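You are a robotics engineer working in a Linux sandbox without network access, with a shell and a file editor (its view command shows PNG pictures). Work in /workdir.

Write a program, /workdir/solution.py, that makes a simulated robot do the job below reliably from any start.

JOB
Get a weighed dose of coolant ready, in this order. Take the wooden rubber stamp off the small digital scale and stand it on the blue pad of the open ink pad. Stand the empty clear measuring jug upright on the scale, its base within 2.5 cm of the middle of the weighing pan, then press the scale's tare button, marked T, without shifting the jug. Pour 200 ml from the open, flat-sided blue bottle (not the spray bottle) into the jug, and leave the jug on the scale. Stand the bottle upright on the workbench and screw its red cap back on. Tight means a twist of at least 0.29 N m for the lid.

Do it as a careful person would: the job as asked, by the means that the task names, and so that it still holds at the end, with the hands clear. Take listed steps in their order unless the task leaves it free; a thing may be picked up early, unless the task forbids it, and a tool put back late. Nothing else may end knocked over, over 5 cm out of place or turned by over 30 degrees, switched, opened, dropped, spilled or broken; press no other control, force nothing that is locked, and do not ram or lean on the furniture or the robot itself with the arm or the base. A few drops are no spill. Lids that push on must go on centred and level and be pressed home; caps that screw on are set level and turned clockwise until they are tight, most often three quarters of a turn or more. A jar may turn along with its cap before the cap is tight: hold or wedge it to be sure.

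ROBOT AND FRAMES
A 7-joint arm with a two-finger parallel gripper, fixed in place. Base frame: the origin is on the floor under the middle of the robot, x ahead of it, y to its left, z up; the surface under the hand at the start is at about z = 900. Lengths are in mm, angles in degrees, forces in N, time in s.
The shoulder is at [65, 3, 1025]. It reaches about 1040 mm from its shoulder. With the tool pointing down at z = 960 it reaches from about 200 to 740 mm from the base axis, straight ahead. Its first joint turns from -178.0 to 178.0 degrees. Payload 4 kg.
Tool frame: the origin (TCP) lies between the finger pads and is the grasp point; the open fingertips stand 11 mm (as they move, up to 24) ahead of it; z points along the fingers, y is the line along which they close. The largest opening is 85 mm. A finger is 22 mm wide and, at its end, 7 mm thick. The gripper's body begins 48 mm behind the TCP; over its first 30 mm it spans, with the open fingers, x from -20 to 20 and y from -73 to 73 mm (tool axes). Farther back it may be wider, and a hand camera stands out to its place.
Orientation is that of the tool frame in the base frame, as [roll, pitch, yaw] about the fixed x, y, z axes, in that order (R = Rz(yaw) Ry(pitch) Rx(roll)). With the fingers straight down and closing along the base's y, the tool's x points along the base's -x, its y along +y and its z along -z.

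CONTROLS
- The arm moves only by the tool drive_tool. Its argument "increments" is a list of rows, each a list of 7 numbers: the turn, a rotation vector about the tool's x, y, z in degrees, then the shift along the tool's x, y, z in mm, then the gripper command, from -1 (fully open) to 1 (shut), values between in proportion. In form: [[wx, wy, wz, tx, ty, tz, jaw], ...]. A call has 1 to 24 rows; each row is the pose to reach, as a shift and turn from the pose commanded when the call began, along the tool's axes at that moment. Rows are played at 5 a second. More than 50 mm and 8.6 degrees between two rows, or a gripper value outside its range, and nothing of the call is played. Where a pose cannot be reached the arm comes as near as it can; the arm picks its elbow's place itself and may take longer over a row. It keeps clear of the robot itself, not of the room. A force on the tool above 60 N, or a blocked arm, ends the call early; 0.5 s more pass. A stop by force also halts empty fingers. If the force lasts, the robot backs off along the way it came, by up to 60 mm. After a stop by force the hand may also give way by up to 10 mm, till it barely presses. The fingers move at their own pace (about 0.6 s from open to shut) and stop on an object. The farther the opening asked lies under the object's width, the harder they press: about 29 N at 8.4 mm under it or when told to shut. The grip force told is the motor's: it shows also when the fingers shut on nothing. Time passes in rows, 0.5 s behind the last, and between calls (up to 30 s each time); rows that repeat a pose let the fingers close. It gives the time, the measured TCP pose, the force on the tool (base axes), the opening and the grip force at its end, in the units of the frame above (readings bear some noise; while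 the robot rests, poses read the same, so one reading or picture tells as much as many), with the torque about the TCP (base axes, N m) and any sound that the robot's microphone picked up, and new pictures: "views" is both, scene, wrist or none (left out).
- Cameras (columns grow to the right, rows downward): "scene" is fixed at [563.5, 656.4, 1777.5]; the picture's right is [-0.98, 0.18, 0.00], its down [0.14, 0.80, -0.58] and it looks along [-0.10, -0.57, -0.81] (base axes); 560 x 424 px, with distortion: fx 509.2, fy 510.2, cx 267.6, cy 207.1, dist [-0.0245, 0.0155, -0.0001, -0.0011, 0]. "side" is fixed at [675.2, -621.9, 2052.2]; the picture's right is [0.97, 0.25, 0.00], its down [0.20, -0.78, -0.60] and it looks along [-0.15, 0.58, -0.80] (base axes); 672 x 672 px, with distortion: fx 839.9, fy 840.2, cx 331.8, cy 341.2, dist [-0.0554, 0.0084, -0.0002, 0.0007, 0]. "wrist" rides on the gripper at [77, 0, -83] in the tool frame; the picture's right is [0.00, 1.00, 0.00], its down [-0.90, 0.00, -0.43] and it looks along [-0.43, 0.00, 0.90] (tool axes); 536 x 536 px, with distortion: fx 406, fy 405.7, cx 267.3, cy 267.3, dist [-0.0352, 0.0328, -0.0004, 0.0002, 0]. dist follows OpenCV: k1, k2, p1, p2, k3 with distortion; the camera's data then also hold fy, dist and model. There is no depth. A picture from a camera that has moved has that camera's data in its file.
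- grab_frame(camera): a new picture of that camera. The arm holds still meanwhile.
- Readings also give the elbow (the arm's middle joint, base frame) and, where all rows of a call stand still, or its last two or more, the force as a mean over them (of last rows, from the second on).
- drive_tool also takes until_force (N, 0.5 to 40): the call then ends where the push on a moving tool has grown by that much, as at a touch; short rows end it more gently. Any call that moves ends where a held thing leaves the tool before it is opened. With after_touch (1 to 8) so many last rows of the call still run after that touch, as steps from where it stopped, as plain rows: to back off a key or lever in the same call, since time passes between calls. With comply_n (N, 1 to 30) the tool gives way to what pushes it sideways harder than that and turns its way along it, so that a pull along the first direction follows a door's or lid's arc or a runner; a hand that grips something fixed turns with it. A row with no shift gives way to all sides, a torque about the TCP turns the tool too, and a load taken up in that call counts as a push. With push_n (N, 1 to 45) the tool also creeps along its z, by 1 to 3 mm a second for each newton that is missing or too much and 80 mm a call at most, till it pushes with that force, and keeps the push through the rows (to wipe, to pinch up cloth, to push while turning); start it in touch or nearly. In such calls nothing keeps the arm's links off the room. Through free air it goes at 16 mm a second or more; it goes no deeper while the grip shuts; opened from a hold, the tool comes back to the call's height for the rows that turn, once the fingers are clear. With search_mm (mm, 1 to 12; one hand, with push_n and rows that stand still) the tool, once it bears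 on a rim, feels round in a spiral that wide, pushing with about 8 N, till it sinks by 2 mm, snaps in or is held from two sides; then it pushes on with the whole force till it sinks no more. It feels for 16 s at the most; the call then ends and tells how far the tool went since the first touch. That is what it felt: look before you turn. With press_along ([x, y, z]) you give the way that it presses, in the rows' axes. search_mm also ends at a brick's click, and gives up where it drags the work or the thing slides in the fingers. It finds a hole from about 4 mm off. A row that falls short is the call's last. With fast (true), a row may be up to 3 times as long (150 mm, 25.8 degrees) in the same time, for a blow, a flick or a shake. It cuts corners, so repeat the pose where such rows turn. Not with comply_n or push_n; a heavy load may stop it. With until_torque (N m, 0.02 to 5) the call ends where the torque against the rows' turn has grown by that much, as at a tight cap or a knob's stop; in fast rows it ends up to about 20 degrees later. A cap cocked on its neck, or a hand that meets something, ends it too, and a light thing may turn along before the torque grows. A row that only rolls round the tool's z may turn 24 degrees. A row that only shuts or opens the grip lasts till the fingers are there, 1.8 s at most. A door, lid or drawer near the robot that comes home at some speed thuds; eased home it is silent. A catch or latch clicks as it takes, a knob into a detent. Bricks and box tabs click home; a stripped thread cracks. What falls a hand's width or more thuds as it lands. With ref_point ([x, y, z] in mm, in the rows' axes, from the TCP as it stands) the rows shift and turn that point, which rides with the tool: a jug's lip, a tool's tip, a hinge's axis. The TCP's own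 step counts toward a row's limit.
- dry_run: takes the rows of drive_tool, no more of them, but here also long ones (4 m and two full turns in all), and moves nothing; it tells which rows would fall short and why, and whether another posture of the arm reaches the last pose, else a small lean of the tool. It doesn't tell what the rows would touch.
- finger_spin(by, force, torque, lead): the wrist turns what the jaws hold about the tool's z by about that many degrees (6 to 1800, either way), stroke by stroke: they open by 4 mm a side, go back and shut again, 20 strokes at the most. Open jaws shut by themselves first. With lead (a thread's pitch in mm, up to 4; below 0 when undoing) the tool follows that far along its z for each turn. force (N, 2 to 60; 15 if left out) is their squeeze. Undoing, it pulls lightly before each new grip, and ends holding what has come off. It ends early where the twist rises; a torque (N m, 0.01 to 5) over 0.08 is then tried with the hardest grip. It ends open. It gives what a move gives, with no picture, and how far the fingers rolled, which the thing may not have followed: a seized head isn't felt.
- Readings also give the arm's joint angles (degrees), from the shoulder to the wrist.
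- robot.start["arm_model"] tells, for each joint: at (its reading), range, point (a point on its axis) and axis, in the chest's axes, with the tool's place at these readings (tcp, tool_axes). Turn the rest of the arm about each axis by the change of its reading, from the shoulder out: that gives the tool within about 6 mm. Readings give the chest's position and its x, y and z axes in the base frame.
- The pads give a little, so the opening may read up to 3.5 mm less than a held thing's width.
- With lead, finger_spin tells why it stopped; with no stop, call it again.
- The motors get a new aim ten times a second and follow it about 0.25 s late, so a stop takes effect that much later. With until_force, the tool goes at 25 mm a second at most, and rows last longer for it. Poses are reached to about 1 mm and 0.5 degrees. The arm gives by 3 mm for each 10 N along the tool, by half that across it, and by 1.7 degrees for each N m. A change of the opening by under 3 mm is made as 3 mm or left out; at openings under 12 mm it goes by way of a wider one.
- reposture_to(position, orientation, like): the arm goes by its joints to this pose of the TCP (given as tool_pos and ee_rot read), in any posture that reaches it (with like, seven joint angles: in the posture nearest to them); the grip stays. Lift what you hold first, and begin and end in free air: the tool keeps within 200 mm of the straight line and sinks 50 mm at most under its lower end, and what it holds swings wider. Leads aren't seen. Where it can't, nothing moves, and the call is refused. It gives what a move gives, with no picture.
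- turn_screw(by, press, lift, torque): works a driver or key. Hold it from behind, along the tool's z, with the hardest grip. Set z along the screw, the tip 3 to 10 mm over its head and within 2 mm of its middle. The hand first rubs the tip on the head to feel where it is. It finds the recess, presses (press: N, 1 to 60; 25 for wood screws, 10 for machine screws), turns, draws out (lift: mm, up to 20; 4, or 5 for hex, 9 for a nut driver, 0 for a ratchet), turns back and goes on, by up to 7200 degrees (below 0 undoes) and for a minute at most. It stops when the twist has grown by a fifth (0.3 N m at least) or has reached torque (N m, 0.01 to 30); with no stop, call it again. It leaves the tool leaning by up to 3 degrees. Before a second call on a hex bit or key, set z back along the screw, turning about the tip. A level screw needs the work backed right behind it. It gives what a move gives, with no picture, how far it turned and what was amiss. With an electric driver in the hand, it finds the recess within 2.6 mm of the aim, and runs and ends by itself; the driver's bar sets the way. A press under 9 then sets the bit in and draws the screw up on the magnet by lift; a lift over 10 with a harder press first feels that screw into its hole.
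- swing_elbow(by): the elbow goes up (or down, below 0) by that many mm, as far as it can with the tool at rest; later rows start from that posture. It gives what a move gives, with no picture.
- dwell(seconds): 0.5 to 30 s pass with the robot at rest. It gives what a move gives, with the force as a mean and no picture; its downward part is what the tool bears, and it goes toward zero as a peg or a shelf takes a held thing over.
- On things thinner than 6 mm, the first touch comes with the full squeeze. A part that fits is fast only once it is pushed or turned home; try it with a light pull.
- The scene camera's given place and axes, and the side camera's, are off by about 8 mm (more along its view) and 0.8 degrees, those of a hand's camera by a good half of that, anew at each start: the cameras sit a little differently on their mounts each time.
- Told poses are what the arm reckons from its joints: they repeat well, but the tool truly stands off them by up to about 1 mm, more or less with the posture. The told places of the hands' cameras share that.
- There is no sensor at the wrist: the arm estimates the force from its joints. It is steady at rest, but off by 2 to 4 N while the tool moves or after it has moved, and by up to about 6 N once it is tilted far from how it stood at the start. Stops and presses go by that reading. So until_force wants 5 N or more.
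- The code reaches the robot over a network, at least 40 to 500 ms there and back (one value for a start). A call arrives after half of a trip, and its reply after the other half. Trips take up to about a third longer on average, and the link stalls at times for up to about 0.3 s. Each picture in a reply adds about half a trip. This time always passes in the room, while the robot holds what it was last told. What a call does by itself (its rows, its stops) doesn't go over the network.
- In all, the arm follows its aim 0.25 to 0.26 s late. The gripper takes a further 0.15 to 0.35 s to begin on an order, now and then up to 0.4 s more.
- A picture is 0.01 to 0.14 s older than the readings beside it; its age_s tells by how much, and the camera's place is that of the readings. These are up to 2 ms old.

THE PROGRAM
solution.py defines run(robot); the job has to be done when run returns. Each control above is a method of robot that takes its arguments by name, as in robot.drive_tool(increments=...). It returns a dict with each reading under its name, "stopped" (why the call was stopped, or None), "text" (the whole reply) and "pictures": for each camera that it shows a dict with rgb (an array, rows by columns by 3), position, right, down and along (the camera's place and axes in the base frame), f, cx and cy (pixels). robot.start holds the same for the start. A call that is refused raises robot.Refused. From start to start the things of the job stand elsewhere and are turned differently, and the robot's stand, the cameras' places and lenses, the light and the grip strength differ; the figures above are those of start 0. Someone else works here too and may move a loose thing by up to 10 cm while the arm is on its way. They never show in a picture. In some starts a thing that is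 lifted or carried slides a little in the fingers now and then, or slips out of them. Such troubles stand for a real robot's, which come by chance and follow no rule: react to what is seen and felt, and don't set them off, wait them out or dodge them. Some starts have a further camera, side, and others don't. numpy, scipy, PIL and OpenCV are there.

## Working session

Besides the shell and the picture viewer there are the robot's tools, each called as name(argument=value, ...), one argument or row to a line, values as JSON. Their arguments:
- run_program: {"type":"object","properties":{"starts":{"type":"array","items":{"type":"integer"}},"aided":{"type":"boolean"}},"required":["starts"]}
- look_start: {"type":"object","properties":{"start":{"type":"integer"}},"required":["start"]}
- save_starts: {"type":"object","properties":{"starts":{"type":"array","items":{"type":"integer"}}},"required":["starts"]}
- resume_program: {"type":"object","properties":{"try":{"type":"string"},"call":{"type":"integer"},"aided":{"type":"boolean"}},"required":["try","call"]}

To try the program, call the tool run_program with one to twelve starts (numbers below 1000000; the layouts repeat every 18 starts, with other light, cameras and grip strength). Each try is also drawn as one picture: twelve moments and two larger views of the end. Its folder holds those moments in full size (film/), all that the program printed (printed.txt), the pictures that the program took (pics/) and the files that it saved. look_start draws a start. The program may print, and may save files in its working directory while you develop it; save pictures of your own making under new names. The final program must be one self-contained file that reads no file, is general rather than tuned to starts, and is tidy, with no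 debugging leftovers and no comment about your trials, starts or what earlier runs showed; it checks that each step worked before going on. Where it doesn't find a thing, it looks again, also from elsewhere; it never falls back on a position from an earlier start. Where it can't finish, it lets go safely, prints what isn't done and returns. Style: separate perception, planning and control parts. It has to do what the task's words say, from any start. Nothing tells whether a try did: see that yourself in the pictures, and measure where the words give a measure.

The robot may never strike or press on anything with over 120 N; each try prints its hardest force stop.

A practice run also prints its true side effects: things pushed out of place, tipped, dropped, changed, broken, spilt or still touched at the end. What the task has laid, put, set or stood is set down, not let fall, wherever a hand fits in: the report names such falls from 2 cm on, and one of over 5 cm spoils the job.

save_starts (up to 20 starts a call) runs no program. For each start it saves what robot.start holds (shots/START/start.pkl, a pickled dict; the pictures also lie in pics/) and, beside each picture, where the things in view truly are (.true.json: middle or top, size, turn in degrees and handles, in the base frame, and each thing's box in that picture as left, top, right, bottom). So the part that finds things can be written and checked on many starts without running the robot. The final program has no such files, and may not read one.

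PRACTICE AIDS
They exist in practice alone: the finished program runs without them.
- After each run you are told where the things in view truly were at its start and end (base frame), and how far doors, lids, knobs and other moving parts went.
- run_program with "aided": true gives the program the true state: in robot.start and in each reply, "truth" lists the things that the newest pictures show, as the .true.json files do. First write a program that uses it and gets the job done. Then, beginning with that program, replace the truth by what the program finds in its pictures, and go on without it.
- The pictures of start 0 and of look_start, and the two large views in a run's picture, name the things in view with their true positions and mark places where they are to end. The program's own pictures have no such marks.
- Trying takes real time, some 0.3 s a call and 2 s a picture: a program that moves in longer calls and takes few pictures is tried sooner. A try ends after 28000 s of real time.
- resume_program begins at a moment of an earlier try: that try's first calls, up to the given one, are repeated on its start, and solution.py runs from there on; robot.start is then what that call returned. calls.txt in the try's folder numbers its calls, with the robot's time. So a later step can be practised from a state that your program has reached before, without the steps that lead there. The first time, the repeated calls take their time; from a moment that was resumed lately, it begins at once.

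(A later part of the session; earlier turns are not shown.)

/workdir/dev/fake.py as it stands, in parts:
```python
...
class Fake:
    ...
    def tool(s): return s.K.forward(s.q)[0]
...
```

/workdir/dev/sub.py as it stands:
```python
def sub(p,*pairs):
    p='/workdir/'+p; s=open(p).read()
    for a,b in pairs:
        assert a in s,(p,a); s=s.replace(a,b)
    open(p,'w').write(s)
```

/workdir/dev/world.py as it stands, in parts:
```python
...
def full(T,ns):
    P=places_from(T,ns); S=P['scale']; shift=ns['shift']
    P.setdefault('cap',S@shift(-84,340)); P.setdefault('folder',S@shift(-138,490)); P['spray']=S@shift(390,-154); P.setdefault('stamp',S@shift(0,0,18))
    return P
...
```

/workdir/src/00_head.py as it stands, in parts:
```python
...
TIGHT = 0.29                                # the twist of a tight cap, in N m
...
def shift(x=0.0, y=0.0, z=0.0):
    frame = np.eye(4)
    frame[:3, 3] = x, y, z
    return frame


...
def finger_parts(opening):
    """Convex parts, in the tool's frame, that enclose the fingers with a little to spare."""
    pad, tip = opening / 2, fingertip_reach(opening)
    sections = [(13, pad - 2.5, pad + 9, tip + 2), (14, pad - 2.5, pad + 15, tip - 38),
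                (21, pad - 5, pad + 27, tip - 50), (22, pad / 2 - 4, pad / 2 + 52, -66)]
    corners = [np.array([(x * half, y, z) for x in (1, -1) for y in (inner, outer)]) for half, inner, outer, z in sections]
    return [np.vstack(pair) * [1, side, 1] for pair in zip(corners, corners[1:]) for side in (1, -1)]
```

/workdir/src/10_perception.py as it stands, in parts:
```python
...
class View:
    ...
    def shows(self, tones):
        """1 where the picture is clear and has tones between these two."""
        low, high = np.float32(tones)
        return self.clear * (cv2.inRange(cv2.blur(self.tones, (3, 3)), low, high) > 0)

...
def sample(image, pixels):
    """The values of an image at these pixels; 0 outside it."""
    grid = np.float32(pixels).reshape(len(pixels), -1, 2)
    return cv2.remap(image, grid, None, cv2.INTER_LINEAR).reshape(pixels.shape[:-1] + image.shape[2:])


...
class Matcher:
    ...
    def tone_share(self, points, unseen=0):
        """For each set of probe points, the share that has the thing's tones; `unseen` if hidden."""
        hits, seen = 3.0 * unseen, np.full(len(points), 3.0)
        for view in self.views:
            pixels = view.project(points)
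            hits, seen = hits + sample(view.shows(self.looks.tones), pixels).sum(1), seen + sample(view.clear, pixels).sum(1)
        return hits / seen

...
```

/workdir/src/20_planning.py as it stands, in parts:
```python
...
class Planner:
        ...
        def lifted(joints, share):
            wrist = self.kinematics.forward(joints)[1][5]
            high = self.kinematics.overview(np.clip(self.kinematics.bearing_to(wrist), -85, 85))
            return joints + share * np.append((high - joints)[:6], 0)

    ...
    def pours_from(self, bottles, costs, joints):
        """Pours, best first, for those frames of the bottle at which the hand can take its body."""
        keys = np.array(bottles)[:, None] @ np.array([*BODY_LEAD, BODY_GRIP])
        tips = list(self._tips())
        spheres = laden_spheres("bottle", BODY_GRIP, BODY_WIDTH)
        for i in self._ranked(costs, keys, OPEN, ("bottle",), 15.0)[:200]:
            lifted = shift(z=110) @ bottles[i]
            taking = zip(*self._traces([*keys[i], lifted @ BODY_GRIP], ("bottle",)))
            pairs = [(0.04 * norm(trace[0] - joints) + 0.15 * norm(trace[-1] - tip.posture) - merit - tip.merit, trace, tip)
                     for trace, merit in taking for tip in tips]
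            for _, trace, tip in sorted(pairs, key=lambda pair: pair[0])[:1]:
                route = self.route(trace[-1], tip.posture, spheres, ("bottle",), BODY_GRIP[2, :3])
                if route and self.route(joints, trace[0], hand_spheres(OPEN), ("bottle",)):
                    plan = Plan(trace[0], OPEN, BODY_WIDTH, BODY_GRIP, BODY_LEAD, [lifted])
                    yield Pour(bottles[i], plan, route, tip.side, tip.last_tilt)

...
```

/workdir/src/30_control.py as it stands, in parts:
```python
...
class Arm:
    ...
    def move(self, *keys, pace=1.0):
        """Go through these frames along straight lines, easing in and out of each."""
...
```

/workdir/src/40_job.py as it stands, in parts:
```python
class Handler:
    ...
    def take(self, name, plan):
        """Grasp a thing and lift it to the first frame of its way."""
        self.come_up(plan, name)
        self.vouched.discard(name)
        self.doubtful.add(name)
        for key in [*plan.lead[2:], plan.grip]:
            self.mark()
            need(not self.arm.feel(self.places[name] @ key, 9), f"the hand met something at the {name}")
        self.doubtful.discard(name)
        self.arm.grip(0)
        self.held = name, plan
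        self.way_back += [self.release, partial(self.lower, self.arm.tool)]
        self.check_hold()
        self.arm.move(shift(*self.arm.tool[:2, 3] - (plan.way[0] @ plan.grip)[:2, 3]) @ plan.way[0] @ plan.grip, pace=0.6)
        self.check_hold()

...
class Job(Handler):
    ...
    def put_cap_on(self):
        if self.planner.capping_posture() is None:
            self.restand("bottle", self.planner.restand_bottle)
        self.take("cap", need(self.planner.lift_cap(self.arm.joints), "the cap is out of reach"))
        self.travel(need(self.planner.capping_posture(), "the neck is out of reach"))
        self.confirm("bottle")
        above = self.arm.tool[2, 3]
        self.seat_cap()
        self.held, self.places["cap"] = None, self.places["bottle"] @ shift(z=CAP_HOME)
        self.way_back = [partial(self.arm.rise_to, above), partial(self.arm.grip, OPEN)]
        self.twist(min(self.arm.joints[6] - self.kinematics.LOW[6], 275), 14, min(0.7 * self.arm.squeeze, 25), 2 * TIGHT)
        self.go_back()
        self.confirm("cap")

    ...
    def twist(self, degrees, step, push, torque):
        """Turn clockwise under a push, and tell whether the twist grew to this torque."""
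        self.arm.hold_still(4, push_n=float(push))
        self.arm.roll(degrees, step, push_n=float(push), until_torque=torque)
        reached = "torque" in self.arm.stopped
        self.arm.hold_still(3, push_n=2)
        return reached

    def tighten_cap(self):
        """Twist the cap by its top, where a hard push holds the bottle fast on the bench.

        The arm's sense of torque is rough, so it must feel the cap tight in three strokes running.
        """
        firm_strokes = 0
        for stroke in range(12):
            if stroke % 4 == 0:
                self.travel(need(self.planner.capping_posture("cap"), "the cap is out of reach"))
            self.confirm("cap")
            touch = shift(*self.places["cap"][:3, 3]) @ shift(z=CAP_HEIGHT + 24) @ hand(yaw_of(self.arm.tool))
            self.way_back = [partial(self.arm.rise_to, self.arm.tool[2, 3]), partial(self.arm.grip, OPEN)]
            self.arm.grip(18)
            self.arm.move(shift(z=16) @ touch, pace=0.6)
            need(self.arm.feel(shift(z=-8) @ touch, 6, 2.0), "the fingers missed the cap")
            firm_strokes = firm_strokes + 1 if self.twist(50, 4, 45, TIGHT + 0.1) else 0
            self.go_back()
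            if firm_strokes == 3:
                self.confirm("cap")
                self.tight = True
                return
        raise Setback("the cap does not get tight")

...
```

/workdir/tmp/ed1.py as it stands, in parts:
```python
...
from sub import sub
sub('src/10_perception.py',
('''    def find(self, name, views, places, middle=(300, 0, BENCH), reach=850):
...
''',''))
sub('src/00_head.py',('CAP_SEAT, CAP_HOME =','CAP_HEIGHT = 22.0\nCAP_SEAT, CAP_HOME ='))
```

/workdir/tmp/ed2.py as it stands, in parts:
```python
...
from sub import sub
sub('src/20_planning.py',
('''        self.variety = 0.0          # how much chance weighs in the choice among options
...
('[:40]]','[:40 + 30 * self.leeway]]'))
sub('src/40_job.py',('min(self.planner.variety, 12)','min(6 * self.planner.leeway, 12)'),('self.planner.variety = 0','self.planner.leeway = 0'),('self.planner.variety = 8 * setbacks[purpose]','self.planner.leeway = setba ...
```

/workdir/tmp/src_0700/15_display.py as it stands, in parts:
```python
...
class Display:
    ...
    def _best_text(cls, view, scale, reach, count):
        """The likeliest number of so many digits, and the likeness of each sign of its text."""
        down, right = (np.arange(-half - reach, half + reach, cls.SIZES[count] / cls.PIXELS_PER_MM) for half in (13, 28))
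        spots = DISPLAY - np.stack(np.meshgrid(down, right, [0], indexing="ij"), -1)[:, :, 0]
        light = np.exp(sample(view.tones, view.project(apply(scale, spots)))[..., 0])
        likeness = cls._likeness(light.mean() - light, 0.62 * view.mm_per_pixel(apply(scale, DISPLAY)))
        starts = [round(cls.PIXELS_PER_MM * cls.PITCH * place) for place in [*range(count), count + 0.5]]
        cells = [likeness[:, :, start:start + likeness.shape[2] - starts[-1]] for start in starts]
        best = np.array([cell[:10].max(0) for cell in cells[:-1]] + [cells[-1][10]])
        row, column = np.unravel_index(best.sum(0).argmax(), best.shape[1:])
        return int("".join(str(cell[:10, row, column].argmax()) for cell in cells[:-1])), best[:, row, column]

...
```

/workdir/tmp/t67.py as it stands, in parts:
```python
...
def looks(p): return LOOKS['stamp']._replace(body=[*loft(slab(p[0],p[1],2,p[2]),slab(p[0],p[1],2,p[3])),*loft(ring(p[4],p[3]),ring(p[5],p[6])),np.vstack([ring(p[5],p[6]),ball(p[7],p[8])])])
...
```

```bash
cd /workdir && python - <<'E'
import sys; sys.path.insert(0,'dev')
from sub import sub
sub('src/00_head.py',("""    corners = [np.array([(x * half, y, z) for x in (1, -1) for y in (inner, outer)]) for half, inner, outer, z in sections]
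""","""    corners = [np.array([(x, y, z) for x in (half, -half) for y in (inner, outer)])
               for half, inner, outer, z in sections]
"""))
sub('src/10_perception.py',("""            hits, seen = hits + sample(view.shows(self.looks.tones), pixels).sum(1), seen + sample(view.clear, pixels).sum(1)
""","""            hits += sample(view.shows(self.looks.tones), pixels).sum(1)
            seen += sample(view.clear, pixels).sum(1)
"""),("hits, seen = 3.0 * unseen, np.full(len(points), 3.0)","hits, seen = np.full(len(points), 3.0 * unseen), np.full(len(points), 3.0)"))
sub('src/15_display.py',("""        down, right = (np.arange(-half - reach, half + reach, cls.SIZES[count] / cls.PIXELS_PER_MM) for half in (13, 28))
""","""        step = cls.SIZES[count] / cls.PIXELS_PER_MM
        down, right = (np.arange(-half - reach, half + reach, step) for half in (13, 28))
"""))
sub('src/20_planning.py',("""            pairs = [(0.04 * norm(trace[0] - joints) + 0.15 * norm(trace[-1] - tip.posture) - merit - tip.merit, trace, tip)
                     for trace, merit in taking for tip in tips]
""","""            pairs = [(0.04 * norm(trace[0] - joints) + 0.15 * norm(trace[-1] - tip.posture) - merit - tip.merit,
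                      trace, tip) for trace, merit in taking for tip in tips]
"""))
sub('src/40_job.py',("""        self.arm.move(shift(*self.arm.tool[:2, 3] - (plan.way[0] @ plan.grip)[:2, 3]) @ plan.way[0] @ plan.grip, pace=0.6)
""","""        lifted = plan.way[0] @ plan.grip
        self.arm.move(shift(*self.arm.tool[:2, 3] - lifted[:2, 3]) @ lifted, pace=0.6)
"""),("""        self.twist(min(self.arm.joints[6] - self.kinematics.LOW[6], 275), 14, min(0.7 * self.arm.squeeze, 25), 2 * TIGHT)
""","""        room_to_turn = self.arm.joints[6] - self.kinematics.LOW[6]
        self.twist(min(room_to_turn, 275), step=14, push=min(0.7 * self.arm.squeeze, 25), torque=2 * TIGHT)
"""),("self.twist(50, 4, 45, TIGHT + 0.1)","self.twist(50, step=4, push=45, torque=TIGHT + 0.1)"))
E
dev/build.sh rec watch && awk 'length>120 {print FILENAME":"FNR": "length}' src/*.py; python dev/fake.py 3
```

```text
2007 solution.py
The scale shows 203 g.
== 3 time 349 worst (23, 'hand', 29, 163) ['restand bottle', (-1, 95)] {'bottle': 296, 'cap': 302} 0 cpu 4
```

run_program(
  starts=[49,50,52,53,54,55,56,57,58,59,60,61],
  aided=true,
)

```text
start 49: the program ran to its end; ended at 456 s after 265 calls; force stops 0; side effects: none; picture: runs/028_start49/film.png
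truly, at the start (base frame, mm): rubber stamp middle [364.0, 130.0, 957.0], turned 0.0 degrees; ink top [553.0, 191.0, 914.0], turned -136.0 degrees; measuring jug middle [791.0, 291.0, 972.0], turned 0.0 degrees; bench scale pan top [364.0, 130.0, 918.0], turned -90.0 degrees; bench scale tare button middle [260.0, 75.0, 919.0], slid to -0.0 (shut 0.0, open 2.0); coolant bottle middle [467.0, 454.0, 1011.0], turned -2.0 degrees; workbench top top [546.0, 180.0, 900.0], turned -90.0 degrees; bench scale middle [346.0, 130.0, 909.0], turned -90.0 degrees; thick steel plate middle [326.0, -160.0, 901.0], turned 91.0 degrees; sanding block middle [526.0, -180.0, 915.0], turned 80.0 degrees; sponge middle [646.0, -20.0, 916.0]; ink pad middle [578.0, 165.0, 908.0], turned -136.0 degrees
truly, at the end (base frame, mm): rubber stamp middle [555.0, 192.0, 953.0], turned 45.0 degrees; ink top [553.0, 191.0, 914.0], turned -136.0 degrees; measuring jug middle [378.0, 129.0, 990.0], turned -3.0 degrees; bench scale pan top [364.0, 130.0, 918.0], turned -90.0 degrees; bench scale tare button middle [260.0, 75.0, 919.0], slid to -0.0 (shut 0.0, open 2.0); coolant bottle middle [416.0, 376.0, 1011.0], turned -48.0 degrees; workbench top top [546.0, 180.0, 900.0], turned -90.0 degrees
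truly, parts that move: bench scale tare button slides from 0 (shut) to 2 (open) mm: -0 at the start, -0 to 1.6 on the way, -0 at the end; folder bending handle turns from 0 (shut) to 100 (open) degrees: -0 at the start, -0 to -0 on the way, -0 at the end; folder clamp turns from 0 (shut) to 80 (open) degrees: 80 at the start, 80 to 80 on the way, 80 at the end; degreaser bottle trigger turns from 0 (shut) to 20 (open) degrees: -0 at the start, -0 to -0 on the way, -0 at the end; middle workbench drawer slides from 0 (shut) to 445 (open) mm: 0 at the start, 0 to 0 on the way, 0 at the end; left workbench drawer slides from 0 (shut) to 445 (open) mm: 0 at the start, 0 to 0 on the way, 0 at the end
    54 survey {'scale': 0.6, 'pad': 0.9, 'stamp': 0.1, 'bottle': 1.0, 'cap': 0.6, 'jug': 2.2, 'folder': [-133.0, 490.0], 'spray': [401.0, -156.0]} mount [-0.6  1.9 -7.2]
    261 squeeze 41.6 onset 72.5(69)=17 last 189 193 199 208 203 203 203 fallbacks 0 of 45
The scale shows 203 g.
    436 dabs 1 turns 258-(259) 261+(3) 262+(2) 262-(47) 262+(2) 262+(9) 263+(3)
calls 266 pictures 104 clock 455.8 real 2289 cpu 44

start 50: the program ran to its end; ended at 533 s after 276 calls; force stops 0; side effects: none; picture: runs/028_start50/film.png
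truly, at the start (base frame, mm): rubber stamp middle [364.0, -470.0, 957.0], turned 0.0 degrees; ink top [536.0, -415.0, 914.0], turned -172.0 degrees; measuring jug middle [627.0, -237.0, 972.0], turned 0.0 degrees; bench scale pan top [364.0, -470.0, 918.0], turned -90.0 degrees; bench scale tare button middle [260.0, -525.0, 919.0], slid to -0.0 (shut 0.0, open 2.0); coolant bottle middle [426.0, -268.0, 1011.0], turned 150.0 degrees; workbench top top [546.0, -420.0, 900.0], turned -90.0 degrees; lid middle [280.0, -130.0, 911.0], turned 0.0 degrees; bench scale middle [346.0, -470.0, 909.0], turned -90.0 degrees; folder bending handle middle [327.0, 20.0, 962.0], turned to -0.0 degrees (shut 0.0, open 100.0)
truly, at the end (base frame, mm): rubber stamp middle [537.0, -417.0, 953.0], turned 8.0 degrees; ink top [536.0, -415.0, 914.0], turned -172.0 degrees; measuring jug middle [378.0, -470.0, 990.0], turned 3.0 degrees; bench scale pan top [364.0, -470.0, 918.0], turned -90.0 degrees; bench scale tare button middle [260.0, -525.0, 919.0], slid to -0.0 (shut 0.0, open 2.0); coolant bottle middle [434.0, -267.0, 1011.0], turned 161.0 degrees; workbench top top [546.0, -420.0, 900.0], turned -90.0 degrees; press lever middle [351.0, 315.0, 1243.0], turned to -0.0 degrees (shut 0.0, open 80.0); press ram middle [316.0, 360.0, 1127.0], slid to 0.0 (shut 0.0, open 69.0); marking die middle [316.0, 360.0, 1020.0], slid to -0.0 (shut 0.0, open 12.0)
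truly, parts that move: bench scale tare button slides from 0 (shut) to 2 (open) mm: -0 at the start, -0 to 1.7 on the way, -0 at the end; folder bending handle turns from 0 (shut) to 100 (open) degrees: -0 at the start, -0 to -0 on the way, -0 at the end; folder clamp turns from 0 (shut) to 80 (open) degrees: 80 at the start, 80 to 80 on the way, 80 at the end; press lever turns from 0 (shut) to 80 (open) degrees: -0 at the start, -0 to -0 on the way, -0 at the end; press ram slides from 0 (shut) to 69 (open) mm: 0 at the start, 0 to 0 on the way, 0 at the end; degreaser bottle trigger turns from 0 (shut) to 20 (open) degrees: -0 at the start, -0 to -0 on the way, -0 at the end; top right parts cabinet drawer slides from 0 (shut) to 125 (open) mm: 0 at the start, 0 to 0 on the way, 0 at the end; middle right parts cabinet drawer slides from 0 (shut) to 125 (open) mm: 0 at the start, 0 to 0 on the way, 0 at the end
    60 survey {'scale': 1.9, 'pad': 1.4, 'stamp': 1.5, 'bottle': 1.2, 'cap': 1.4, 'jug': 2.8, 'folder': [-135.0, 491.0]} mount [-1.3  0.2 -2.6]
Setback: not where it was: the stamp.
    113 locate stamp moved 1 error [ 0.  -1.8  0. ] tilt 0
Setback: not where it was: the stamp.
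    159 locate stamp moved 1 error [-0.6 -1.4  0. ] tilt 0
Setback: there is no room to take the bottle.
    314 squeeze 30.0 onset 71.0(71)=2 last 191 198 202 204 199 199 199 fallbacks 0 of 35
The scale shows 199 g.
    510 dabs 1 turns 256-(259) 260+(5) 260+(5) 261-(47) 263+(2) 263+(2) 264+(3)
calls 275 pictures 101 clock 533.0 real 2242 cpu 46

start 52: the program ran to its end; ended at 456 s after 220 calls; force stops 0; side effects: none; picture: runs/028_start52/film.png
truly, at the start (base frame, mm): rubber stamp middle [208.0, -378.0, 957.0], turned -45.0 degrees; ink top [415.0, -617.0, 914.0], turned -25.0 degrees; measuring jug middle [720.0, -270.0, 972.0], turned -45.0 degrees; bench scale pan top [208.0, -378.0, 918.0], turned -135.0 degrees; bench scale tare button middle [96.0, -343.0, 919.0], slid to -0.0 (shut 0.0, open 2.0); coolant bottle middle [355.0, -254.0, 1011.0], turned 114.0 degrees; workbench top top [372.0, -471.0, 900.0], turned -135.0 degrees; lid middle [389.0, -78.0, 911.0], turned -45.0 degrees; bench scale middle [195.0, -365.0, 909.0], turned -135.0 degrees; folder clamp middle [676.0, -153.0, 1064.0], turned to 80.0 degrees (shut 0.0, open 80.0); folder bending handle middle [528.0, -5.0, 962.0], turned to -0.0 degrees (shut 0.0, open 100.0)
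truly, at the end (base frame, mm): rubber stamp middle [417.0, -621.0, 953.0], turned -22.0 degrees; ink top [415.0, -617.0, 914.0], turned -25.0 degrees; measuring jug middle [217.0, -389.0, 990.0], turned -43.0 degrees; bench scale pan top [208.0, -378.0, 918.0], turned -135.0 degrees; bench scale tare button middle [96.0, -343.0, 919.0], slid to -0.0 (shut 0.0, open 2.0); coolant bottle middle [355.0, -258.0, 1011.0], turned 51.0 degrees; workbench top top [372.0, -471.0, 900.0], turned -135.0 degrees
truly, parts that move: bench scale tare button slides from 0 (shut) to 2 (open) mm: -0 at the start, -0 to 1.4 on the way, -0 at the end; folder clamp turns from 0 (shut) to 80 (open) degrees: 80 at the start, 80 to 80 on the way, 80 at the end; folder bending handle turns from 0 (shut) to 100 (open) degrees: -0 at the start, -0 to -0 on the way, -0 at the end; press lever turns from 0 (shut) to 80 (open) degrees: -0 at the start, -0 to -0 on the way, -0 at the end; press ram slides from 0 (shut) to 69 (open) mm: 0 at the start, 0 to 0 on the way, 0 at the end; degreaser bottle trigger turns from 0 (shut) to 20 (open) degrees: -0 at the start, -0 to -0 on the way, -0 at the end; top right parts cabinet drawer slides from 0 (shut) to 125 (open) mm: 0 at the start, 0 to 0 on the way, 0 at the end; middle right parts cabinet drawer slides from 0 (shut) to 125 (open) mm: 0 at the start, 0 to 0 on the way, 0 at the end
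    58 survey {'scale': 2.0, 'pad': 1.1, 'stamp': 1.5, 'bottle': 1.0, 'cap': 1.0, 'jug': 0.9, 'folder': [-133.0, 491.0], 'spray': [404.0, -156.0]} mount [-2.2 -0.5 -2.3]
    285 squeeze 29.9 onset 74.0(73)=21 last 197 196 198 204 204 204 204 fallbacks 0 of 39
The scale shows 204 g.
    431 dabs 2 turns 255-(266) 261+(5) 262+(1) 264+(1)
calls 221 pictures 92 clock 455.1 real 2246 cpu 38

start 53: the program ran to its end; ended at 552 s after 296 calls; force stops 0; side effects: none; picture: runs/028_start53/film.png
truly, at the start (base frame, mm): rubber stamp middle [625.0, -40.0, 957.0], turned 45.0 degrees; ink top [826.0, 190.0, 914.0], turned 100.0 degrees; measuring jug middle [540.0, 251.0, 972.0], turned 45.0 degrees; bench scale pan top [625.0, -40.0, 918.0], turned -45.0 degrees; bench scale tare button middle [590.0, -152.0, 919.0], slid to -0.0 (shut 0.0, open 2.0); coolant bottle middle [501.0, 59.0, 1011.0], turned 6.0 degrees; workbench top top [718.0, 124.0, 900.0], turned -45.0 degrees; lid middle [325.0, 141.0, 911.0], turned 45.0 degrees; folder bending handle middle [253.0, 281.0, 962.0], turned to -0.0 degrees (shut 0.0, open 100.0); bench scale middle [612.0, -52.0, 909.0], turned -45.0 degrees; folder clamp middle [401.0, 429.0, 1064.0], turned to 80.0 degrees (shut 0.0, open 80.0)
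truly, at the end (base frame, mm): rubber stamp middle [827.0, 193.0, 953.0], turned 100.0 degrees; ink top [826.0, 190.0, 914.0], turned 100.0 degrees; measuring jug middle [636.0, -30.0, 990.0], turned 43.0 degrees; bench scale pan top [625.0, -40.0, 918.0], turned -45.0 degrees; bench scale tare button middle [590.0, -152.0, 919.0], slid to -0.0 (shut 0.0, open 2.0); coolant bottle middle [471.0, 59.0, 1011.0], turned 57.0 degrees; workbench top top [718.0, 124.0, 900.0], turned -45.0 degrees
truly, parts that move: bench scale tare button slides from 0 (shut) to 2 (open) mm: -0 at the start, -0 to 1.6 on the way, -0 at the end; folder bending handle turns from 0 (shut) to 100 (open) degrees: -0 at the start, -0 to -0 on the way, -0 at the end; folder clamp turns from 0 (shut) to 80 (open) degrees: 80 at the start, 80 to 80 on the way, 80 at the end; press lever turns from 0 (shut) to 80 (open) degrees: -0 at the start, -0 to -0 on the way, -0 at the end; press ram slides from 0 (shut) to 69 (open) mm: 0 at the start, 0 to 0 on the way, 0 at the end; middle workbench drawer slides from 0 (shut) to 445 (open) mm: 0 at the start, 0 to 0 on the way, 0 at the end; degreaser bottle trigger turns from 0 (shut) to 20 (open) degrees: -0 at the start, -0 to -0 on the way, -0 at the end; left workbench drawer slides from 0 (shut) to 445 (open) mm: 0 at the start, 0 to 0 on the way, 0 at the end
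    52 survey {'scale': 1.9, 'pad': 3.2, 'stamp': 2.2, 'bottle': 2.1, 'cap': 1.5, 'jug': 1.6, 'folder': [-135.0, 492.0]} mount [-2.3 -3.1  1.8]
Setback: not where it was: the pad.
    121 locate pad moved 1 error [0.3 2.7 0. ] tilt None
    124 locate stamp moved 2 error [0.3 1.8 0. ] tilt 0
    324 squeeze 25.5 onset 72.5(72)=14 last 192* 198* 203* 203 198 198 198 fallbacks 5 of 37
The scale shows 198 g.
    468 dabs 2 turns 254-(264) 259+(6) 261+(12) 261+(5)
Setback: not where it was: the stamp.
    478 locate stamp moved 1 error [-1.1  2.4  0. ] tilt 0
    530 dabs 2 turns 254-(264) 259+(6) 261+(12) 261+(5) 262+(21) 262+(2) 262+(2)
calls 295 pictures 108 clock 552.1 real 2310 cpu 43

start 54: the program ran to its end; ended at 572 s after 342 calls; force stops 0; side effects: none; picture: runs/028_start54/film.png
truly, at the start (base frame, mm): rubber stamp middle [464.0, -70.0, 957.0], turned 0.0 degrees; ink top [736.0, 27.0, 914.0], turned 1.0 degrees; measuring jug middle [752.0, 316.0, 972.0], turned 0.0 degrees; bench scale pan top [464.0, -70.0, 918.0], turned -90.0 degrees; bench scale tare button middle [360.0, -125.0, 919.0], slid to -0.0 (shut 0.0, open 2.0); coolant bottle middle [432.0, 174.0, 1011.0], turned 97.0 degrees; workbench top top [646.0, -20.0, 900.0], turned -90.0 degrees; folder bending handle middle [427.0, 420.0, 962.0], turned to -0.0 degrees (shut 0.0, open 100.0); lid middle [380.0, 270.0, 911.0], turned 0.0 degrees; press lever middle [451.0, 715.0, 1243.0], turned to -0.0 degrees (shut 0.0, open 80.0); folder clamp middle [637.0, 420.0, 1064.0], turned to 80.0 degrees (shut 0.0, open 80.0); press ram middle [416.0, 760.0, 1127.0], slid to 0.0 (shut 0.0, open 69.0)
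truly, at the end (base frame, mm): rubber stamp middle [738.0, 25.0, 953.0], turned 2.0 degrees; ink top [736.0, 27.0, 914.0], turned 1.0 degrees; measuring jug middle [478.0, -71.0, 990.0], turned 2.0 degrees; bench scale pan top [464.0, -70.0, 918.0], turned -90.0 degrees; bench scale tare button middle [360.0, -125.0, 919.0], slid to -0.0 (shut 0.0, open 2.0); coolant bottle middle [451.0, 185.0, 1011.0], turned 64.0 degrees; workbench top top [646.0, -20.0, 900.0], turned -90.0 degrees
truly, parts that move: bench scale tare button slides from 0 (shut) to 2 (open) mm: -0 at the start, -0 to 1.5 on the way, -0 at the end; folder bending handle turns from 0 (shut) to 100 (open) degrees: -0 at the start, -0 to -0 on the way, -0 at the end; press lever turns from 0 (shut) to 80 (open) degrees: -0 at the start, -0 to -0 on the way, -0 at the end; folder clamp turns from 0 (shut) to 80 (open) degrees: 80 at the start, 80 to 80 on the way, 80 at the end; press ram slides from 0 (shut) to 69 (open) mm: 0 at the start, 0 to 0 on the way, 0 at the end; degreaser bottle trigger turns from 0 (shut) to 20 (open) degrees: -0 at the start, -0 to -0 on the way, -0 at the end; top right parts cabinet drawer slides from 0 (shut) to 125 (open) mm: 0 at the start, 0 to 0 on the way, 0 at the end; middle right parts cabinet drawer slides from 0 (shut) to 125 (open) mm: 0 at the start, 0 to 0 on the way, 0 at the end
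    51 survey {'scale': 1.4, 'pad': 0.6, 'stamp': 0.7, 'bottle': 0.9, 'cap': 1.2, 'jug': 2.5, 'folder': [-134.0, 492.0], 'spray': [403.0, -155.0]} mount [  4.2   1.6 -16.9]
Setback: not where it was: the jug.
    108 locate jug moved 79 error [-1.9  1.9  0. ] tilt 0
    250 squeeze 20.6 onset 74.0(72)=10 last 198 200 205 209 203 203 203 fallbacks 0 of 45
The scale shows 203 g.
    430 dabs 14 turns 251-(262) 260-(47) 262+(4) 262+(4) 263+(23)
Setback: the arm fell short of its way.
    500 dabs 14 turns 251-(262) 260-(47) 262+(4) 262+(4) 263+(23) 263-(48) 263+(2) 263-(48) 263+(20)
Setback: the arm fell short of its way.
    552 dabs 14 turns 251-(262) 260-(47) 262+(4) 262+(4) 263+(23) 263-(48) 263+(2) 263-(48) 263+(20) 263+(2) 263+(13) 263+(27)
calls 343 pictures 117 clock 571.7 real 2418 cpu 46

start 55: the program ran to its end; ended at 380 s after 219 calls; force stops 0; side effects: none; picture: runs/028_start55/film.png
truly, at the start (base frame, mm): rubber stamp middle [414.0, -20.0, 957.0], turned 0.0 degrees; ink top [833.0, -35.0, 914.0], turned 6.0 degrees; measuring jug middle [629.0, 142.0, 972.0], turned 0.0 degrees; bench scale pan top [414.0, -20.0, 918.0], turned -90.0 degrees; bench scale tare button middle [310.0, -75.0, 919.0], slid to -0.0 (shut 0.0, open 2.0); coolant bottle middle [307.0, 223.0, 1011.0], turned 94.0 degrees; workbench top top [596.0, 30.0, 900.0], turned -90.0 degrees; bench scale middle [396.0, -20.0, 909.0], turned -90.0 degrees; thick steel plate middle [376.0, -310.0, 901.0], turned 91.0 degrees
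truly, at the end (base frame, mm): rubber stamp middle [835.0, -37.0, 953.0], turned 6.0 degrees; ink top [833.0, -35.0, 914.0], turned 6.0 degrees; measuring jug middle [430.0, -22.0, 990.0], turned -4.0 degrees; bench scale pan top [414.0, -20.0, 918.0], turned -90.0 degrees; bench scale tare button middle [310.0, -75.0, 919.0], slid to -0.0 (shut 0.0, open 2.0); coolant bottle middle [360.0, 197.0, 1011.0], turned 132.0 degrees; workbench top top [596.0, 30.0, 900.0], turned -90.0 degrees
truly, parts that move: bench scale tare button slides from 0 (shut) to 2 (open) mm: -0 at the start, -0 to 1.5 on the way, -0 at the end; folder bending handle turns from 0 (shut) to 100 (open) degrees: -0 at the start, -0 to -0 on the way, -0 at the end; folder clamp turns from 0 (shut) to 80 (open) degrees: 80 at the start, 80 to 80 on the way, 80 at the end; degreaser bottle trigger turns from 0 (shut) to 20 (open) degrees: -0 at the start, -0 to -0 on the way, -0 at the end
    53 survey {'scale': 1.2, 'pad': 2.4, 'stamp': 1.7, 'bottle': 2.0, 'cap': 0.9, 'jug': 1.5, 'folder': [-134.0, 491.0], 'spray': [402.0, -155.0]} mount [ 2.4 -1.5  3.7]
    241 squeeze 28.9 onset 72.5(72)=10 last 200 201 203 195 198 198 198 fallbacks 0 of 45
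The scale shows 198 g.
    359 dabs 1 turns 255-(274) 262+(13) 263+(1) 264+(1)
calls 220 pictures 98 clock 380.2 real 2107 cpu 40

start 56: the program ran to its end; ended at 343 s after 204 calls; force stops 0; side effects: none; picture: runs/028_start56/film.png
truly, at the start (base frame, mm): rubber stamp middle [208.0, -378.0, 957.0], turned -45.0 degrees; ink top [478.0, -458.0, 914.0], turned -8.0 degrees; measuring jug middle [684.0, -275.0, 972.0], turned -45.0 degrees; bench scale pan top [208.0, -378.0, 918.0], turned -135.0 degrees; bench scale tare button middle [95.0, -343.0, 919.0], slid to -0.0 (shut 0.0, open 2.0); coolant bottle middle [287.0, -205.0, 1011.0], turned 65.0 degrees; workbench top top [372.0, -471.0, 900.0], turned -135.0 degrees; lid middle [389.0, -78.0, 911.0], turned -45.0 degrees; folder bending handle middle [528.0, -5.0, 962.0], turned to -0.0 degrees (shut 0.0, open 100.0); folder clamp middle [676.0, -153.0, 1064.0], turned to 80.0 degrees (shut 0.0, open 80.0)
truly, at the end (base frame, mm): rubber stamp middle [480.0, -461.0, 953.0], turned -7.0 degrees; ink top [478.0, -458.0, 914.0], turned -8.0 degrees; measuring jug middle [217.0, -386.0, 990.0], turned -43.0 degrees; bench scale tare button middle [95.0, -343.0, 919.0], slid to -0.0 (shut 0.0, open 2.0); coolant bottle middle [285.0, -206.0, 1011.0], turned 43.0 degrees; workbench top top [372.0, -471.0, 900.0], turned -135.0 degrees
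truly, parts that move: bench scale tare button slides from 0 (shut) to 2 (open) mm: -0 at the start, -0 to 1.3 on the way, -0 at the end; folder bending handle turns from 0 (shut) to 100 (open) degrees: -0 at the start, -0 to -0 on the way, -0 at the end; folder clamp turns from 0 (shut) to 80 (open) degrees: 80 at the start, 80 to 80 on the way, 80 at the end; press lever turns from 0 (shut) to 80 (open) degrees: -0 at the start, -0 to -0 on the way, -0 at the end; press ram slides from 0 (shut) to 69 (open) mm: 0 at the start, 0 to 0 on the way, 0 at the end; top right parts cabinet drawer slides from 0 (shut) to 125 (open) mm: 0 at the start, 0 to 0 on the way, 0 at the end; middle right parts cabinet drawer slides from 0 (shut) to 125 (open) mm: 0 at the start, 0 to 0 on the way, 0 at the end; bottom right parts cabinet drawer slides from 0 (shut) to 125 (open) mm: 0 at the start, 0 to 0 on the way, 0 at the end
    52 survey {'scale': 2.8, 'pad': 1.6, 'stamp': 2.0, 'bottle': 1.5, 'cap': 2.0, 'jug': 3.0, 'folder': [-135.0, 491.0], 'spray': [402.0, -154.0]} mount [ 1.8 -0.8 -1. ]
    204 squeeze 42.0 onset 71.0(71)=4 last 190 193 199 202 197 197 197 fallbacks 0 of 42
The scale shows 197 g.
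    323 dabs 2 turns 258-(275) 259+(8) 263+(2) 263+(1)
calls 205 pictures 92 clock 342.8 real 1912 cpu 38

start 57: the program ran to its end; ended at 538 s after 234 calls; force stops 0; side effects: none; picture: runs/028_start57/film.png
truly, at the start (base frame, mm): rubber stamp middle [414.0, 180.0, 957.0], turned 0.0 degrees; ink top [759.0, 164.0, 914.0], turned 5.0 degrees; measuring jug middle [632.0, 359.0, 972.0], turned 0.0 degrees; bench scale pan top [414.0, 180.0, 918.0], turned -90.0 degrees; bench scale tare button middle [310.0, 125.0, 919.0], slid to -0.0 (shut 0.0, open 2.0); coolant bottle middle [415.0, 361.0, 1011.0], turned 37.0 degrees; workbench top top [596.0, 230.0, 900.0], turned -90.0 degrees; bench scale middle [396.0, 180.0, 909.0], turned -90.0 degrees; thick steel plate middle [376.0, -110.0, 901.0], turned 91.0 degrees
truly, at the end (base frame, mm): rubber stamp middle [760.0, 162.0, 953.0], turned 4.0 degrees; ink top [759.0, 164.0, 914.0], turned 5.0 degrees; measuring jug middle [427.0, 180.0, 990.0], turned 0.0 degrees; bench scale pan top [414.0, 180.0, 918.0], turned -90.0 degrees; bench scale tare button middle [310.0, 125.0, 919.0], slid to -0.0 (shut 0.0, open 2.0); coolant bottle middle [420.0, 352.0, 1011.0], turned -30.0 degrees; workbench top top [596.0, 230.0, 900.0], turned -90.0 degrees
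truly, parts that move: bench scale tare button slides from 0 (shut) to 2 (open) mm: -0 at the start, -0 to 1.6 on the way, -0 at the end; degreaser bottle trigger turns from 0 (shut) to 20 (open) degrees: -0 at the start, -0 to -0 on the way, -0 at the end; folder bending handle turns from 0 (shut) to 100 (open) degrees: -0 at the start, -0 to -0 on the way, -0 at the end; folder clamp turns from 0 (shut) to 80 (open) degrees: 80 at the start, 80 to 80 on the way, 80 at the end; middle workbench drawer slides from 0 (shut) to 445 (open) mm: 0 at the start, 0 to 0 on the way, 0 at the end; left workbench drawer slides from 0 (shut) to 445 (open) mm: 0 at the start, 0 to 0 on the way, 0 at the end
    63 survey {'scale': 1.9, 'pad': 2.4, 'stamp': 1.3, 'bottle': 1.0, 'cap': 0.6, 'jug': 2.5, 'folder': [-134.0, 491.0], 'spray': [401.0, -155.0]} mount [-9.2  5.2 -5. ]
Setback: the arm was stopped (stopped in row 6: the held thing left the tool; the commanded pose is now the measured one).
    243 locate bottle moved 14 error [-2.5 -1.3  0. ] tilt 0
    344 squeeze 31.2 onset 71.0(71)=5 last 190 195 202 204 200 200 200 fallbacks 0 of 34
The scale shows 200 g.
    512 dabs 3 turns 253-(257) 261+(10) 262+(6) 264+(6)
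calls 235 pictures 90 clock 536.8 real 2402 cpu 44

start 58: the program ran to its end; ended at 466 s after 222 calls; force stops 0; side effects: none; picture: runs/028_start58/film.png
truly, at the start (base frame, mm): rubber stamp middle [660.0, -4.0, 957.0], turned 45.0 degrees; ink top [838.0, 250.0, 914.0], turned -180.0 degrees; measuring jug middle [686.0, 425.0, 972.0], turned 45.0 degrees; bench scale pan top [660.0, -4.0, 918.0], turned -45.0 degrees; bench scale tare button middle [626.0, -117.0, 919.0], slid to -0.0 (shut 0.0, open 2.0); coolant bottle middle [548.0, 231.0, 1011.0], turned 152.0 degrees; workbench top top [754.0, 160.0, 900.0], turned -45.0 degrees; lid middle [361.0, 177.0, 911.0], turned 45.0 degrees; folder bending handle middle [288.0, 316.0, 962.0], turned to -0.0 degrees (shut 0.0, open 100.0); folder clamp middle [436.0, 464.0, 1064.0], turned to 80.0 degrees (shut 0.0, open 80.0)
truly, at the end (base frame, mm): rubber stamp middle [841.0, 254.0, 953.0], turned 0.0 degrees; ink top [838.0, 250.0, 914.0], turned -180.0 degrees; measuring jug middle [670.0, 5.0, 990.0], turned 47.0 degrees; bench scale pan top [660.0, -4.0, 918.0], turned -45.0 degrees; bench scale tare button middle [626.0, -117.0, 919.0], slid to -0.0 (shut 0.0, open 2.0); coolant bottle middle [523.0, 229.0, 1011.0], turned 54.0 degrees; workbench top top [754.0, 160.0, 900.0], turned -45.0 degrees
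truly, parts that move: bench scale tare button slides from 0 (shut) to 2 (open) mm: -0 at the start, -0 to 1.4 on the way, -0 at the end; folder bending handle turns from 0 (shut) to 100 (open) degrees: -0 at the start, -0 to -0 on the way, -0 at the end; folder clamp turns from 0 (shut) to 80 (open) degrees: 80 at the start, 80 to 80 on the way, 80 at the end; press lever turns from 0 (shut) to 80 (open) degrees: -0 at the start, -0 to -0 on the way, -0 at the end; press ram slides from 0 (shut) to 69 (open) mm: 0 at the start, 0 to 0 on the way, 0 at the end; degreaser bottle trigger turns from 0 (shut) to 20 (open) degrees: -0 at the start, -0 to -0 on the way, -0 at the end; top right parts cabinet drawer slides from 0 (shut) to 125 (open) mm: 0 at the start, 0 to 0 on the way, 0 at the end; middle right parts cabinet drawer slides from 0 (shut) to 125 (open) mm: 0 at the start, 0 to 0 on the way, 0 at the end
    59 survey {'scale': 1.5, 'pad': 0.6, 'stamp': 0.8, 'bottle': 0.1, 'cap': 0.7, 'jug': 1.6, 'folder': [-135.0, 492.0]} mount [3.9 0.1 8.2]
    285 squeeze 32.9 onset 72.5(72)=14 last 194 199 203 205 201 201 201 fallbacks 0 of 37
The scale shows 201 g.
    441 dabs 3 turns 255-(257) 260+(4) 260+(2) 261+(4)
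calls 221 pictures 90 clock 465.7 real 2320 cpu 37

start 59: the program ran to its end; ended at 393 s after 225 calls; force stops 0; side effects: none; picture: runs/028_start59/film.png
truly, at the start (base frame, mm): rubber stamp middle [364.0, -520.0, 957.0], turned 0.0 degrees; ink top [769.0, -438.0, 914.0], turned -156.0 degrees; measuring jug middle [679.0, -257.0, 972.0], turned 0.0 degrees; bench scale pan top [364.0, -520.0, 918.0], turned -90.0 degrees; bench scale tare button middle [260.0, -575.0, 919.0], slid to -0.0 (shut 0.0, open 2.0); coolant bottle middle [348.0, -336.0, 1011.0], turned 25.0 degrees; workbench top top [546.0, -470.0, 900.0], turned -90.0 degrees; lid middle [280.0, -180.0, 911.0], turned 0.0 degrees; bench scale middle [346.0, -520.0, 909.0], turned -90.0 degrees; folder bending handle middle [327.0, -30.0, 962.0], turned to -0.0 degrees (shut 0.0, open 100.0)
truly, at the end (base frame, mm): rubber stamp middle [773.0, -436.0, 953.0], turned 23.0 degrees; ink top [769.0, -438.0, 914.0], turned -156.0 degrees; measuring jug middle [379.0, -517.0, 990.0], turned 4.0 degrees; bench scale pan top [364.0, -520.0, 918.0], turned -90.0 degrees; bench scale tare button middle [260.0, -575.0, 919.0], slid to -0.0 (shut 0.0, open 2.0); coolant bottle middle [348.0, -336.0, 1011.0], turned -20.0 degrees; workbench top top [546.0, -470.0, 900.0], turned -90.0 degrees; press lever middle [351.0, 265.0, 1243.0], turned to -0.0 degrees (shut 0.0, open 80.0); press ram middle [316.0, 310.0, 1127.0], slid to 0.0 (shut 0.0, open 69.0)
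truly, parts that move: bench scale tare button slides from 0 (shut) to 2 (open) mm: -0 at the start, -0 to 1.5 on the way, -0 at the end; folder bending handle turns from 0 (shut) to 100 (open) degrees: -0 at the start, -0 to -0 on the way, -0 at the end; press lever turns from 0 (shut) to 80 (open) degrees: -0 at the start, -0 to -0 on the way, -0 at the end; folder clamp turns from 0 (shut) to 80 (open) degrees: 80 at the start, 80 to 80 on the way, 80 at the end; press ram slides from 0 (shut) to 69 (open) mm: 0 at the start, 0 to 0 on the way, 0 at the end; marking die slides from 0 (shut) to 12 (open) mm: -0 at the start, -0 to -0 on the way, -0 at the end; degreaser bottle trigger turns from 0 (shut) to 20 (open) degrees: -0 at the start, -0 to -0 on the way, -0 at the end; top right parts cabinet drawer slides from 0 (shut) to 125 (open) mm: 0 at the start, 0 to 0 on the way, 0 at the end
    51 survey {'scale': 2.5, 'pad': 3.5, 'stamp': 2.4, 'bottle': 1.5, 'cap': 1.6, 'jug': 3.2, 'folder': [-134.0, 491.0]} mount [-1.5 -1.6 -3.9]
    240 squeeze 26.4 onset 72.5(71)=5 last 200 201 203 203 198 198 198 fallbacks 0 of 40
The scale shows 198 g.
    373 dabs 3 turns 254-(260) 260+(5) 261+(6) 261+(1)
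calls 225 pictures 93 clock 392.8 real 2056 cpu 43

start 60: the program ran to its end; ended at 403 s after 221 calls; force stops 0; side effects: none; picture: runs/028_start60/film.png
truly, at the start (base frame, mm): rubber stamp middle [660.0, -75.0, 957.0], turned 45.0 degrees; ink top [848.0, 101.0, 914.0], turned 85.0 degrees; measuring jug middle [587.0, 239.0, 972.0], turned 45.0 degrees; bench scale pan top [660.0, -75.0, 918.0], turned -45.0 degrees; bench scale tare button middle [626.0, -188.0, 919.0], slid to -0.0 (shut 0.0, open 2.0); coolant bottle middle [525.0, 25.0, 1011.0], turned 163.0 degrees; workbench top top [754.0, 89.0, 900.0], turned -45.0 degrees; folder clamp middle [436.0, 393.0, 1064.0], turned to 80.0 degrees (shut 0.0, open 80.0); folder bending handle middle [288.0, 245.0, 962.0], turned to -0.0 degrees (shut 0.0, open 100.0); press lever middle [96.0, 471.0, 1243.0], turned to -0.0 degrees (shut 0.0, open 80.0); lid middle [361.0, 106.0, 911.0], turned 45.0 degrees; press ram middle [40.0, 478.0, 1127.0], slid to 0.0 (shut 0.0, open 69.0); marking die middle [40.0, 478.0, 1020.0], slid to -0.0 (shut 0.0, open 12.0)
truly, at the end (base frame, mm): rubber stamp middle [848.0, 103.0, 953.0], turned 84.0 degrees; ink top [848.0, 101.0, 914.0], turned 85.0 degrees; measuring jug middle [673.0, -65.0, 990.0], turned 41.0 degrees; bench scale pan top [660.0, -75.0, 918.0], turned -45.0 degrees; bench scale tare button middle [626.0, -188.0, 919.0], slid to -0.0 (shut 0.0, open 2.0); coolant bottle middle [527.0, 25.0, 1011.0], turned -135.0 degrees; workbench top top [754.0, 89.0, 900.0], turned -45.0 degrees
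truly, parts that move: bench scale tare button slides from 0 (shut) to 2 (open) mm: -0 at the start, -0 to 1.6 on the way, -0 at the end; folder clamp turns from 0 (shut) to 80 (open) degrees: 80 at the start, 80 to 80 on the way, 80 at the end; folder bending handle turns from 0 (shut) to 100 (open) degrees: -0 at the start, -0 to -0 on the way, -0 at the end; press lever turns from 0 (shut) to 80 (open) degrees: -0 at the start, -0 to -0 on the way, -0 at the end; press ram slides from 0 (shut) to 69 (open) mm: 0 at the start, 0 to 0 on the way, 0 at the end; marking die slides from 0 (shut) to 12 (open) mm: -0 at the start, -0 to -0 on the way, -0 at the end; middle workbench drawer slides from 0 (shut) to 445 (open) mm: 0 at the start, 0 to 0 on the way, 0 at the end; degreaser bottle trigger turns from 0 (shut) to 20 (open) degrees: -0 at the start, -0 to -0 on the way, -0 at the end
    47 survey {'scale': 1.2, 'pad': 2.8, 'stamp': 1.6, 'bottle': 1.5, 'cap': 2.0, 'jug': 1.2, 'folder': [-135.0, 491.0]} mount [-2.   1.8 -2.6]
    249 squeeze 43.8 onset 71.0(71)=3 last 194 199 202 205 199 199 199 fallbacks 0 of 42
The scale shows 199 g.
    381 dabs 1 turns 258-(259) 258+(2) 261+(2) 261+(2)
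calls 222 pictures 95 clock 403.1 real 2168 cpu 40

start 61: the program ran to its end; ended at 471 s after 243 calls; force stops 0; side effects: none; picture: runs/028_start61/film.png
truly, at the start (base frame, mm): rubber stamp middle [314.0, 80.0, 957.0], turned 0.0 degrees; ink top [651.0, 118.0, 914.0], turned 58.0 degrees; measuring jug middle [650.0, 515.0, 972.0], turned 0.0 degrees; bench scale pan top [314.0, 80.0, 918.0], turned -90.0 degrees; bench scale tare button middle [210.0, 25.0, 919.0], slid to -0.0 (shut 0.0, open 2.0); coolant bottle middle [316.0, 380.0, 1011.0], turned 72.0 degrees; workbench top top [496.0, 130.0, 900.0], turned -90.0 degrees; bench scale middle [296.0, 80.0, 909.0], turned -90.0 degrees; sanding block middle [476.0, -230.0, 915.0], turned 80.0 degrees; thick steel plate middle [276.0, -210.0, 901.0], turned 91.0 degrees; sponge middle [596.0, -70.0, 916.0]; degreaser bottle trigger middle [755.0, -60.0, 1080.0], turned to -0.0 degrees (shut 0.0, open 20.0); degreaser bottle middle [726.0, -70.0, 1012.0], turned -160.0 degrees
truly, at the end (base frame, mm): rubber stamp middle [653.0, 118.0, 953.0], turned 59.0 degrees; ink top [651.0, 118.0, 914.0], turned 58.0 degrees; measuring jug middle [327.0, 80.0, 990.0], turned -1.0 degrees; bench scale pan top [314.0, 80.0, 918.0], turned -90.0 degrees; bench scale tare button middle [210.0, 25.0, 919.0], slid to -0.0 (shut 0.0, open 2.0); coolant bottle middle [324.0, 371.0, 1011.0], turned 118.0 degrees; workbench top top [496.0, 130.0, 900.0], turned -90.0 degrees
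truly, parts that move: bench scale tare button slides from 0 (shut) to 2 (open) mm: -0 at the start, -0 to 1.7 on the way, -0 at the end; degreaser bottle trigger turns from 0 (shut) to 20 (open) degrees: -0 at the start, -0 to -0 on the way, -0 at the end; folder bending handle turns from 0 (shut) to 100 (open) degrees: -0 at the start, -0 to -0 on the way, -0 at the end; folder clamp turns from 0 (shut) to 80 (open) degrees: 80 at the start, 80 to 80 on the way, 80 at the end; middle workbench drawer slides from 0 (shut) to 445 (open) mm: 0 at the start, 0 to 0 on the way, 0 at the end; top right parts cabinet drawer slides from 0 (shut) to 125 (open) mm: 0 at the start, 0 to 0 on the way, 0 at the end; middle right parts cabinet drawer slides from 0 (shut) to 125 (open) mm: 0 at the start, 0 to 0 on the way, 0 at the end; bottom right parts cabinet drawer slides from 0 (shut) to 125 (open) mm: 0 at the start, 0 to 0 on the way, 0 at the end
    58 survey {'scale': 1.9, 'pad': 1.1, 'stamp': 1.8, 'bottle': 1.5, 'cap': 2.1, 'jug': 2.5, 'folder': [-134.0, 493.0]} mount [-2.6 -1.8  0.8]
Setback: not where it was: the stamp.
    198 locate stamp moved 1 error [-1.3  1.   0. ] tilt 0
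    294 squeeze 33.9 onset 77.0(71)=9* last 196 200 203 203 201 201 201 fallbacks 1 of 44
The scale shows 201 g.
Setback: not where it was: the bottle.
    333 locate bottle moved 20 error [-0.9  0.7  0. ] tilt 0
Setback: the cap is out of reach.
Setback: the cap is out of reach.
    448 dabs 3 turns 257-(261) 262+(2) 262+(2) 263+(2)
calls 244 pictures 100 clock 470.3 real 2350 cpu 43
```

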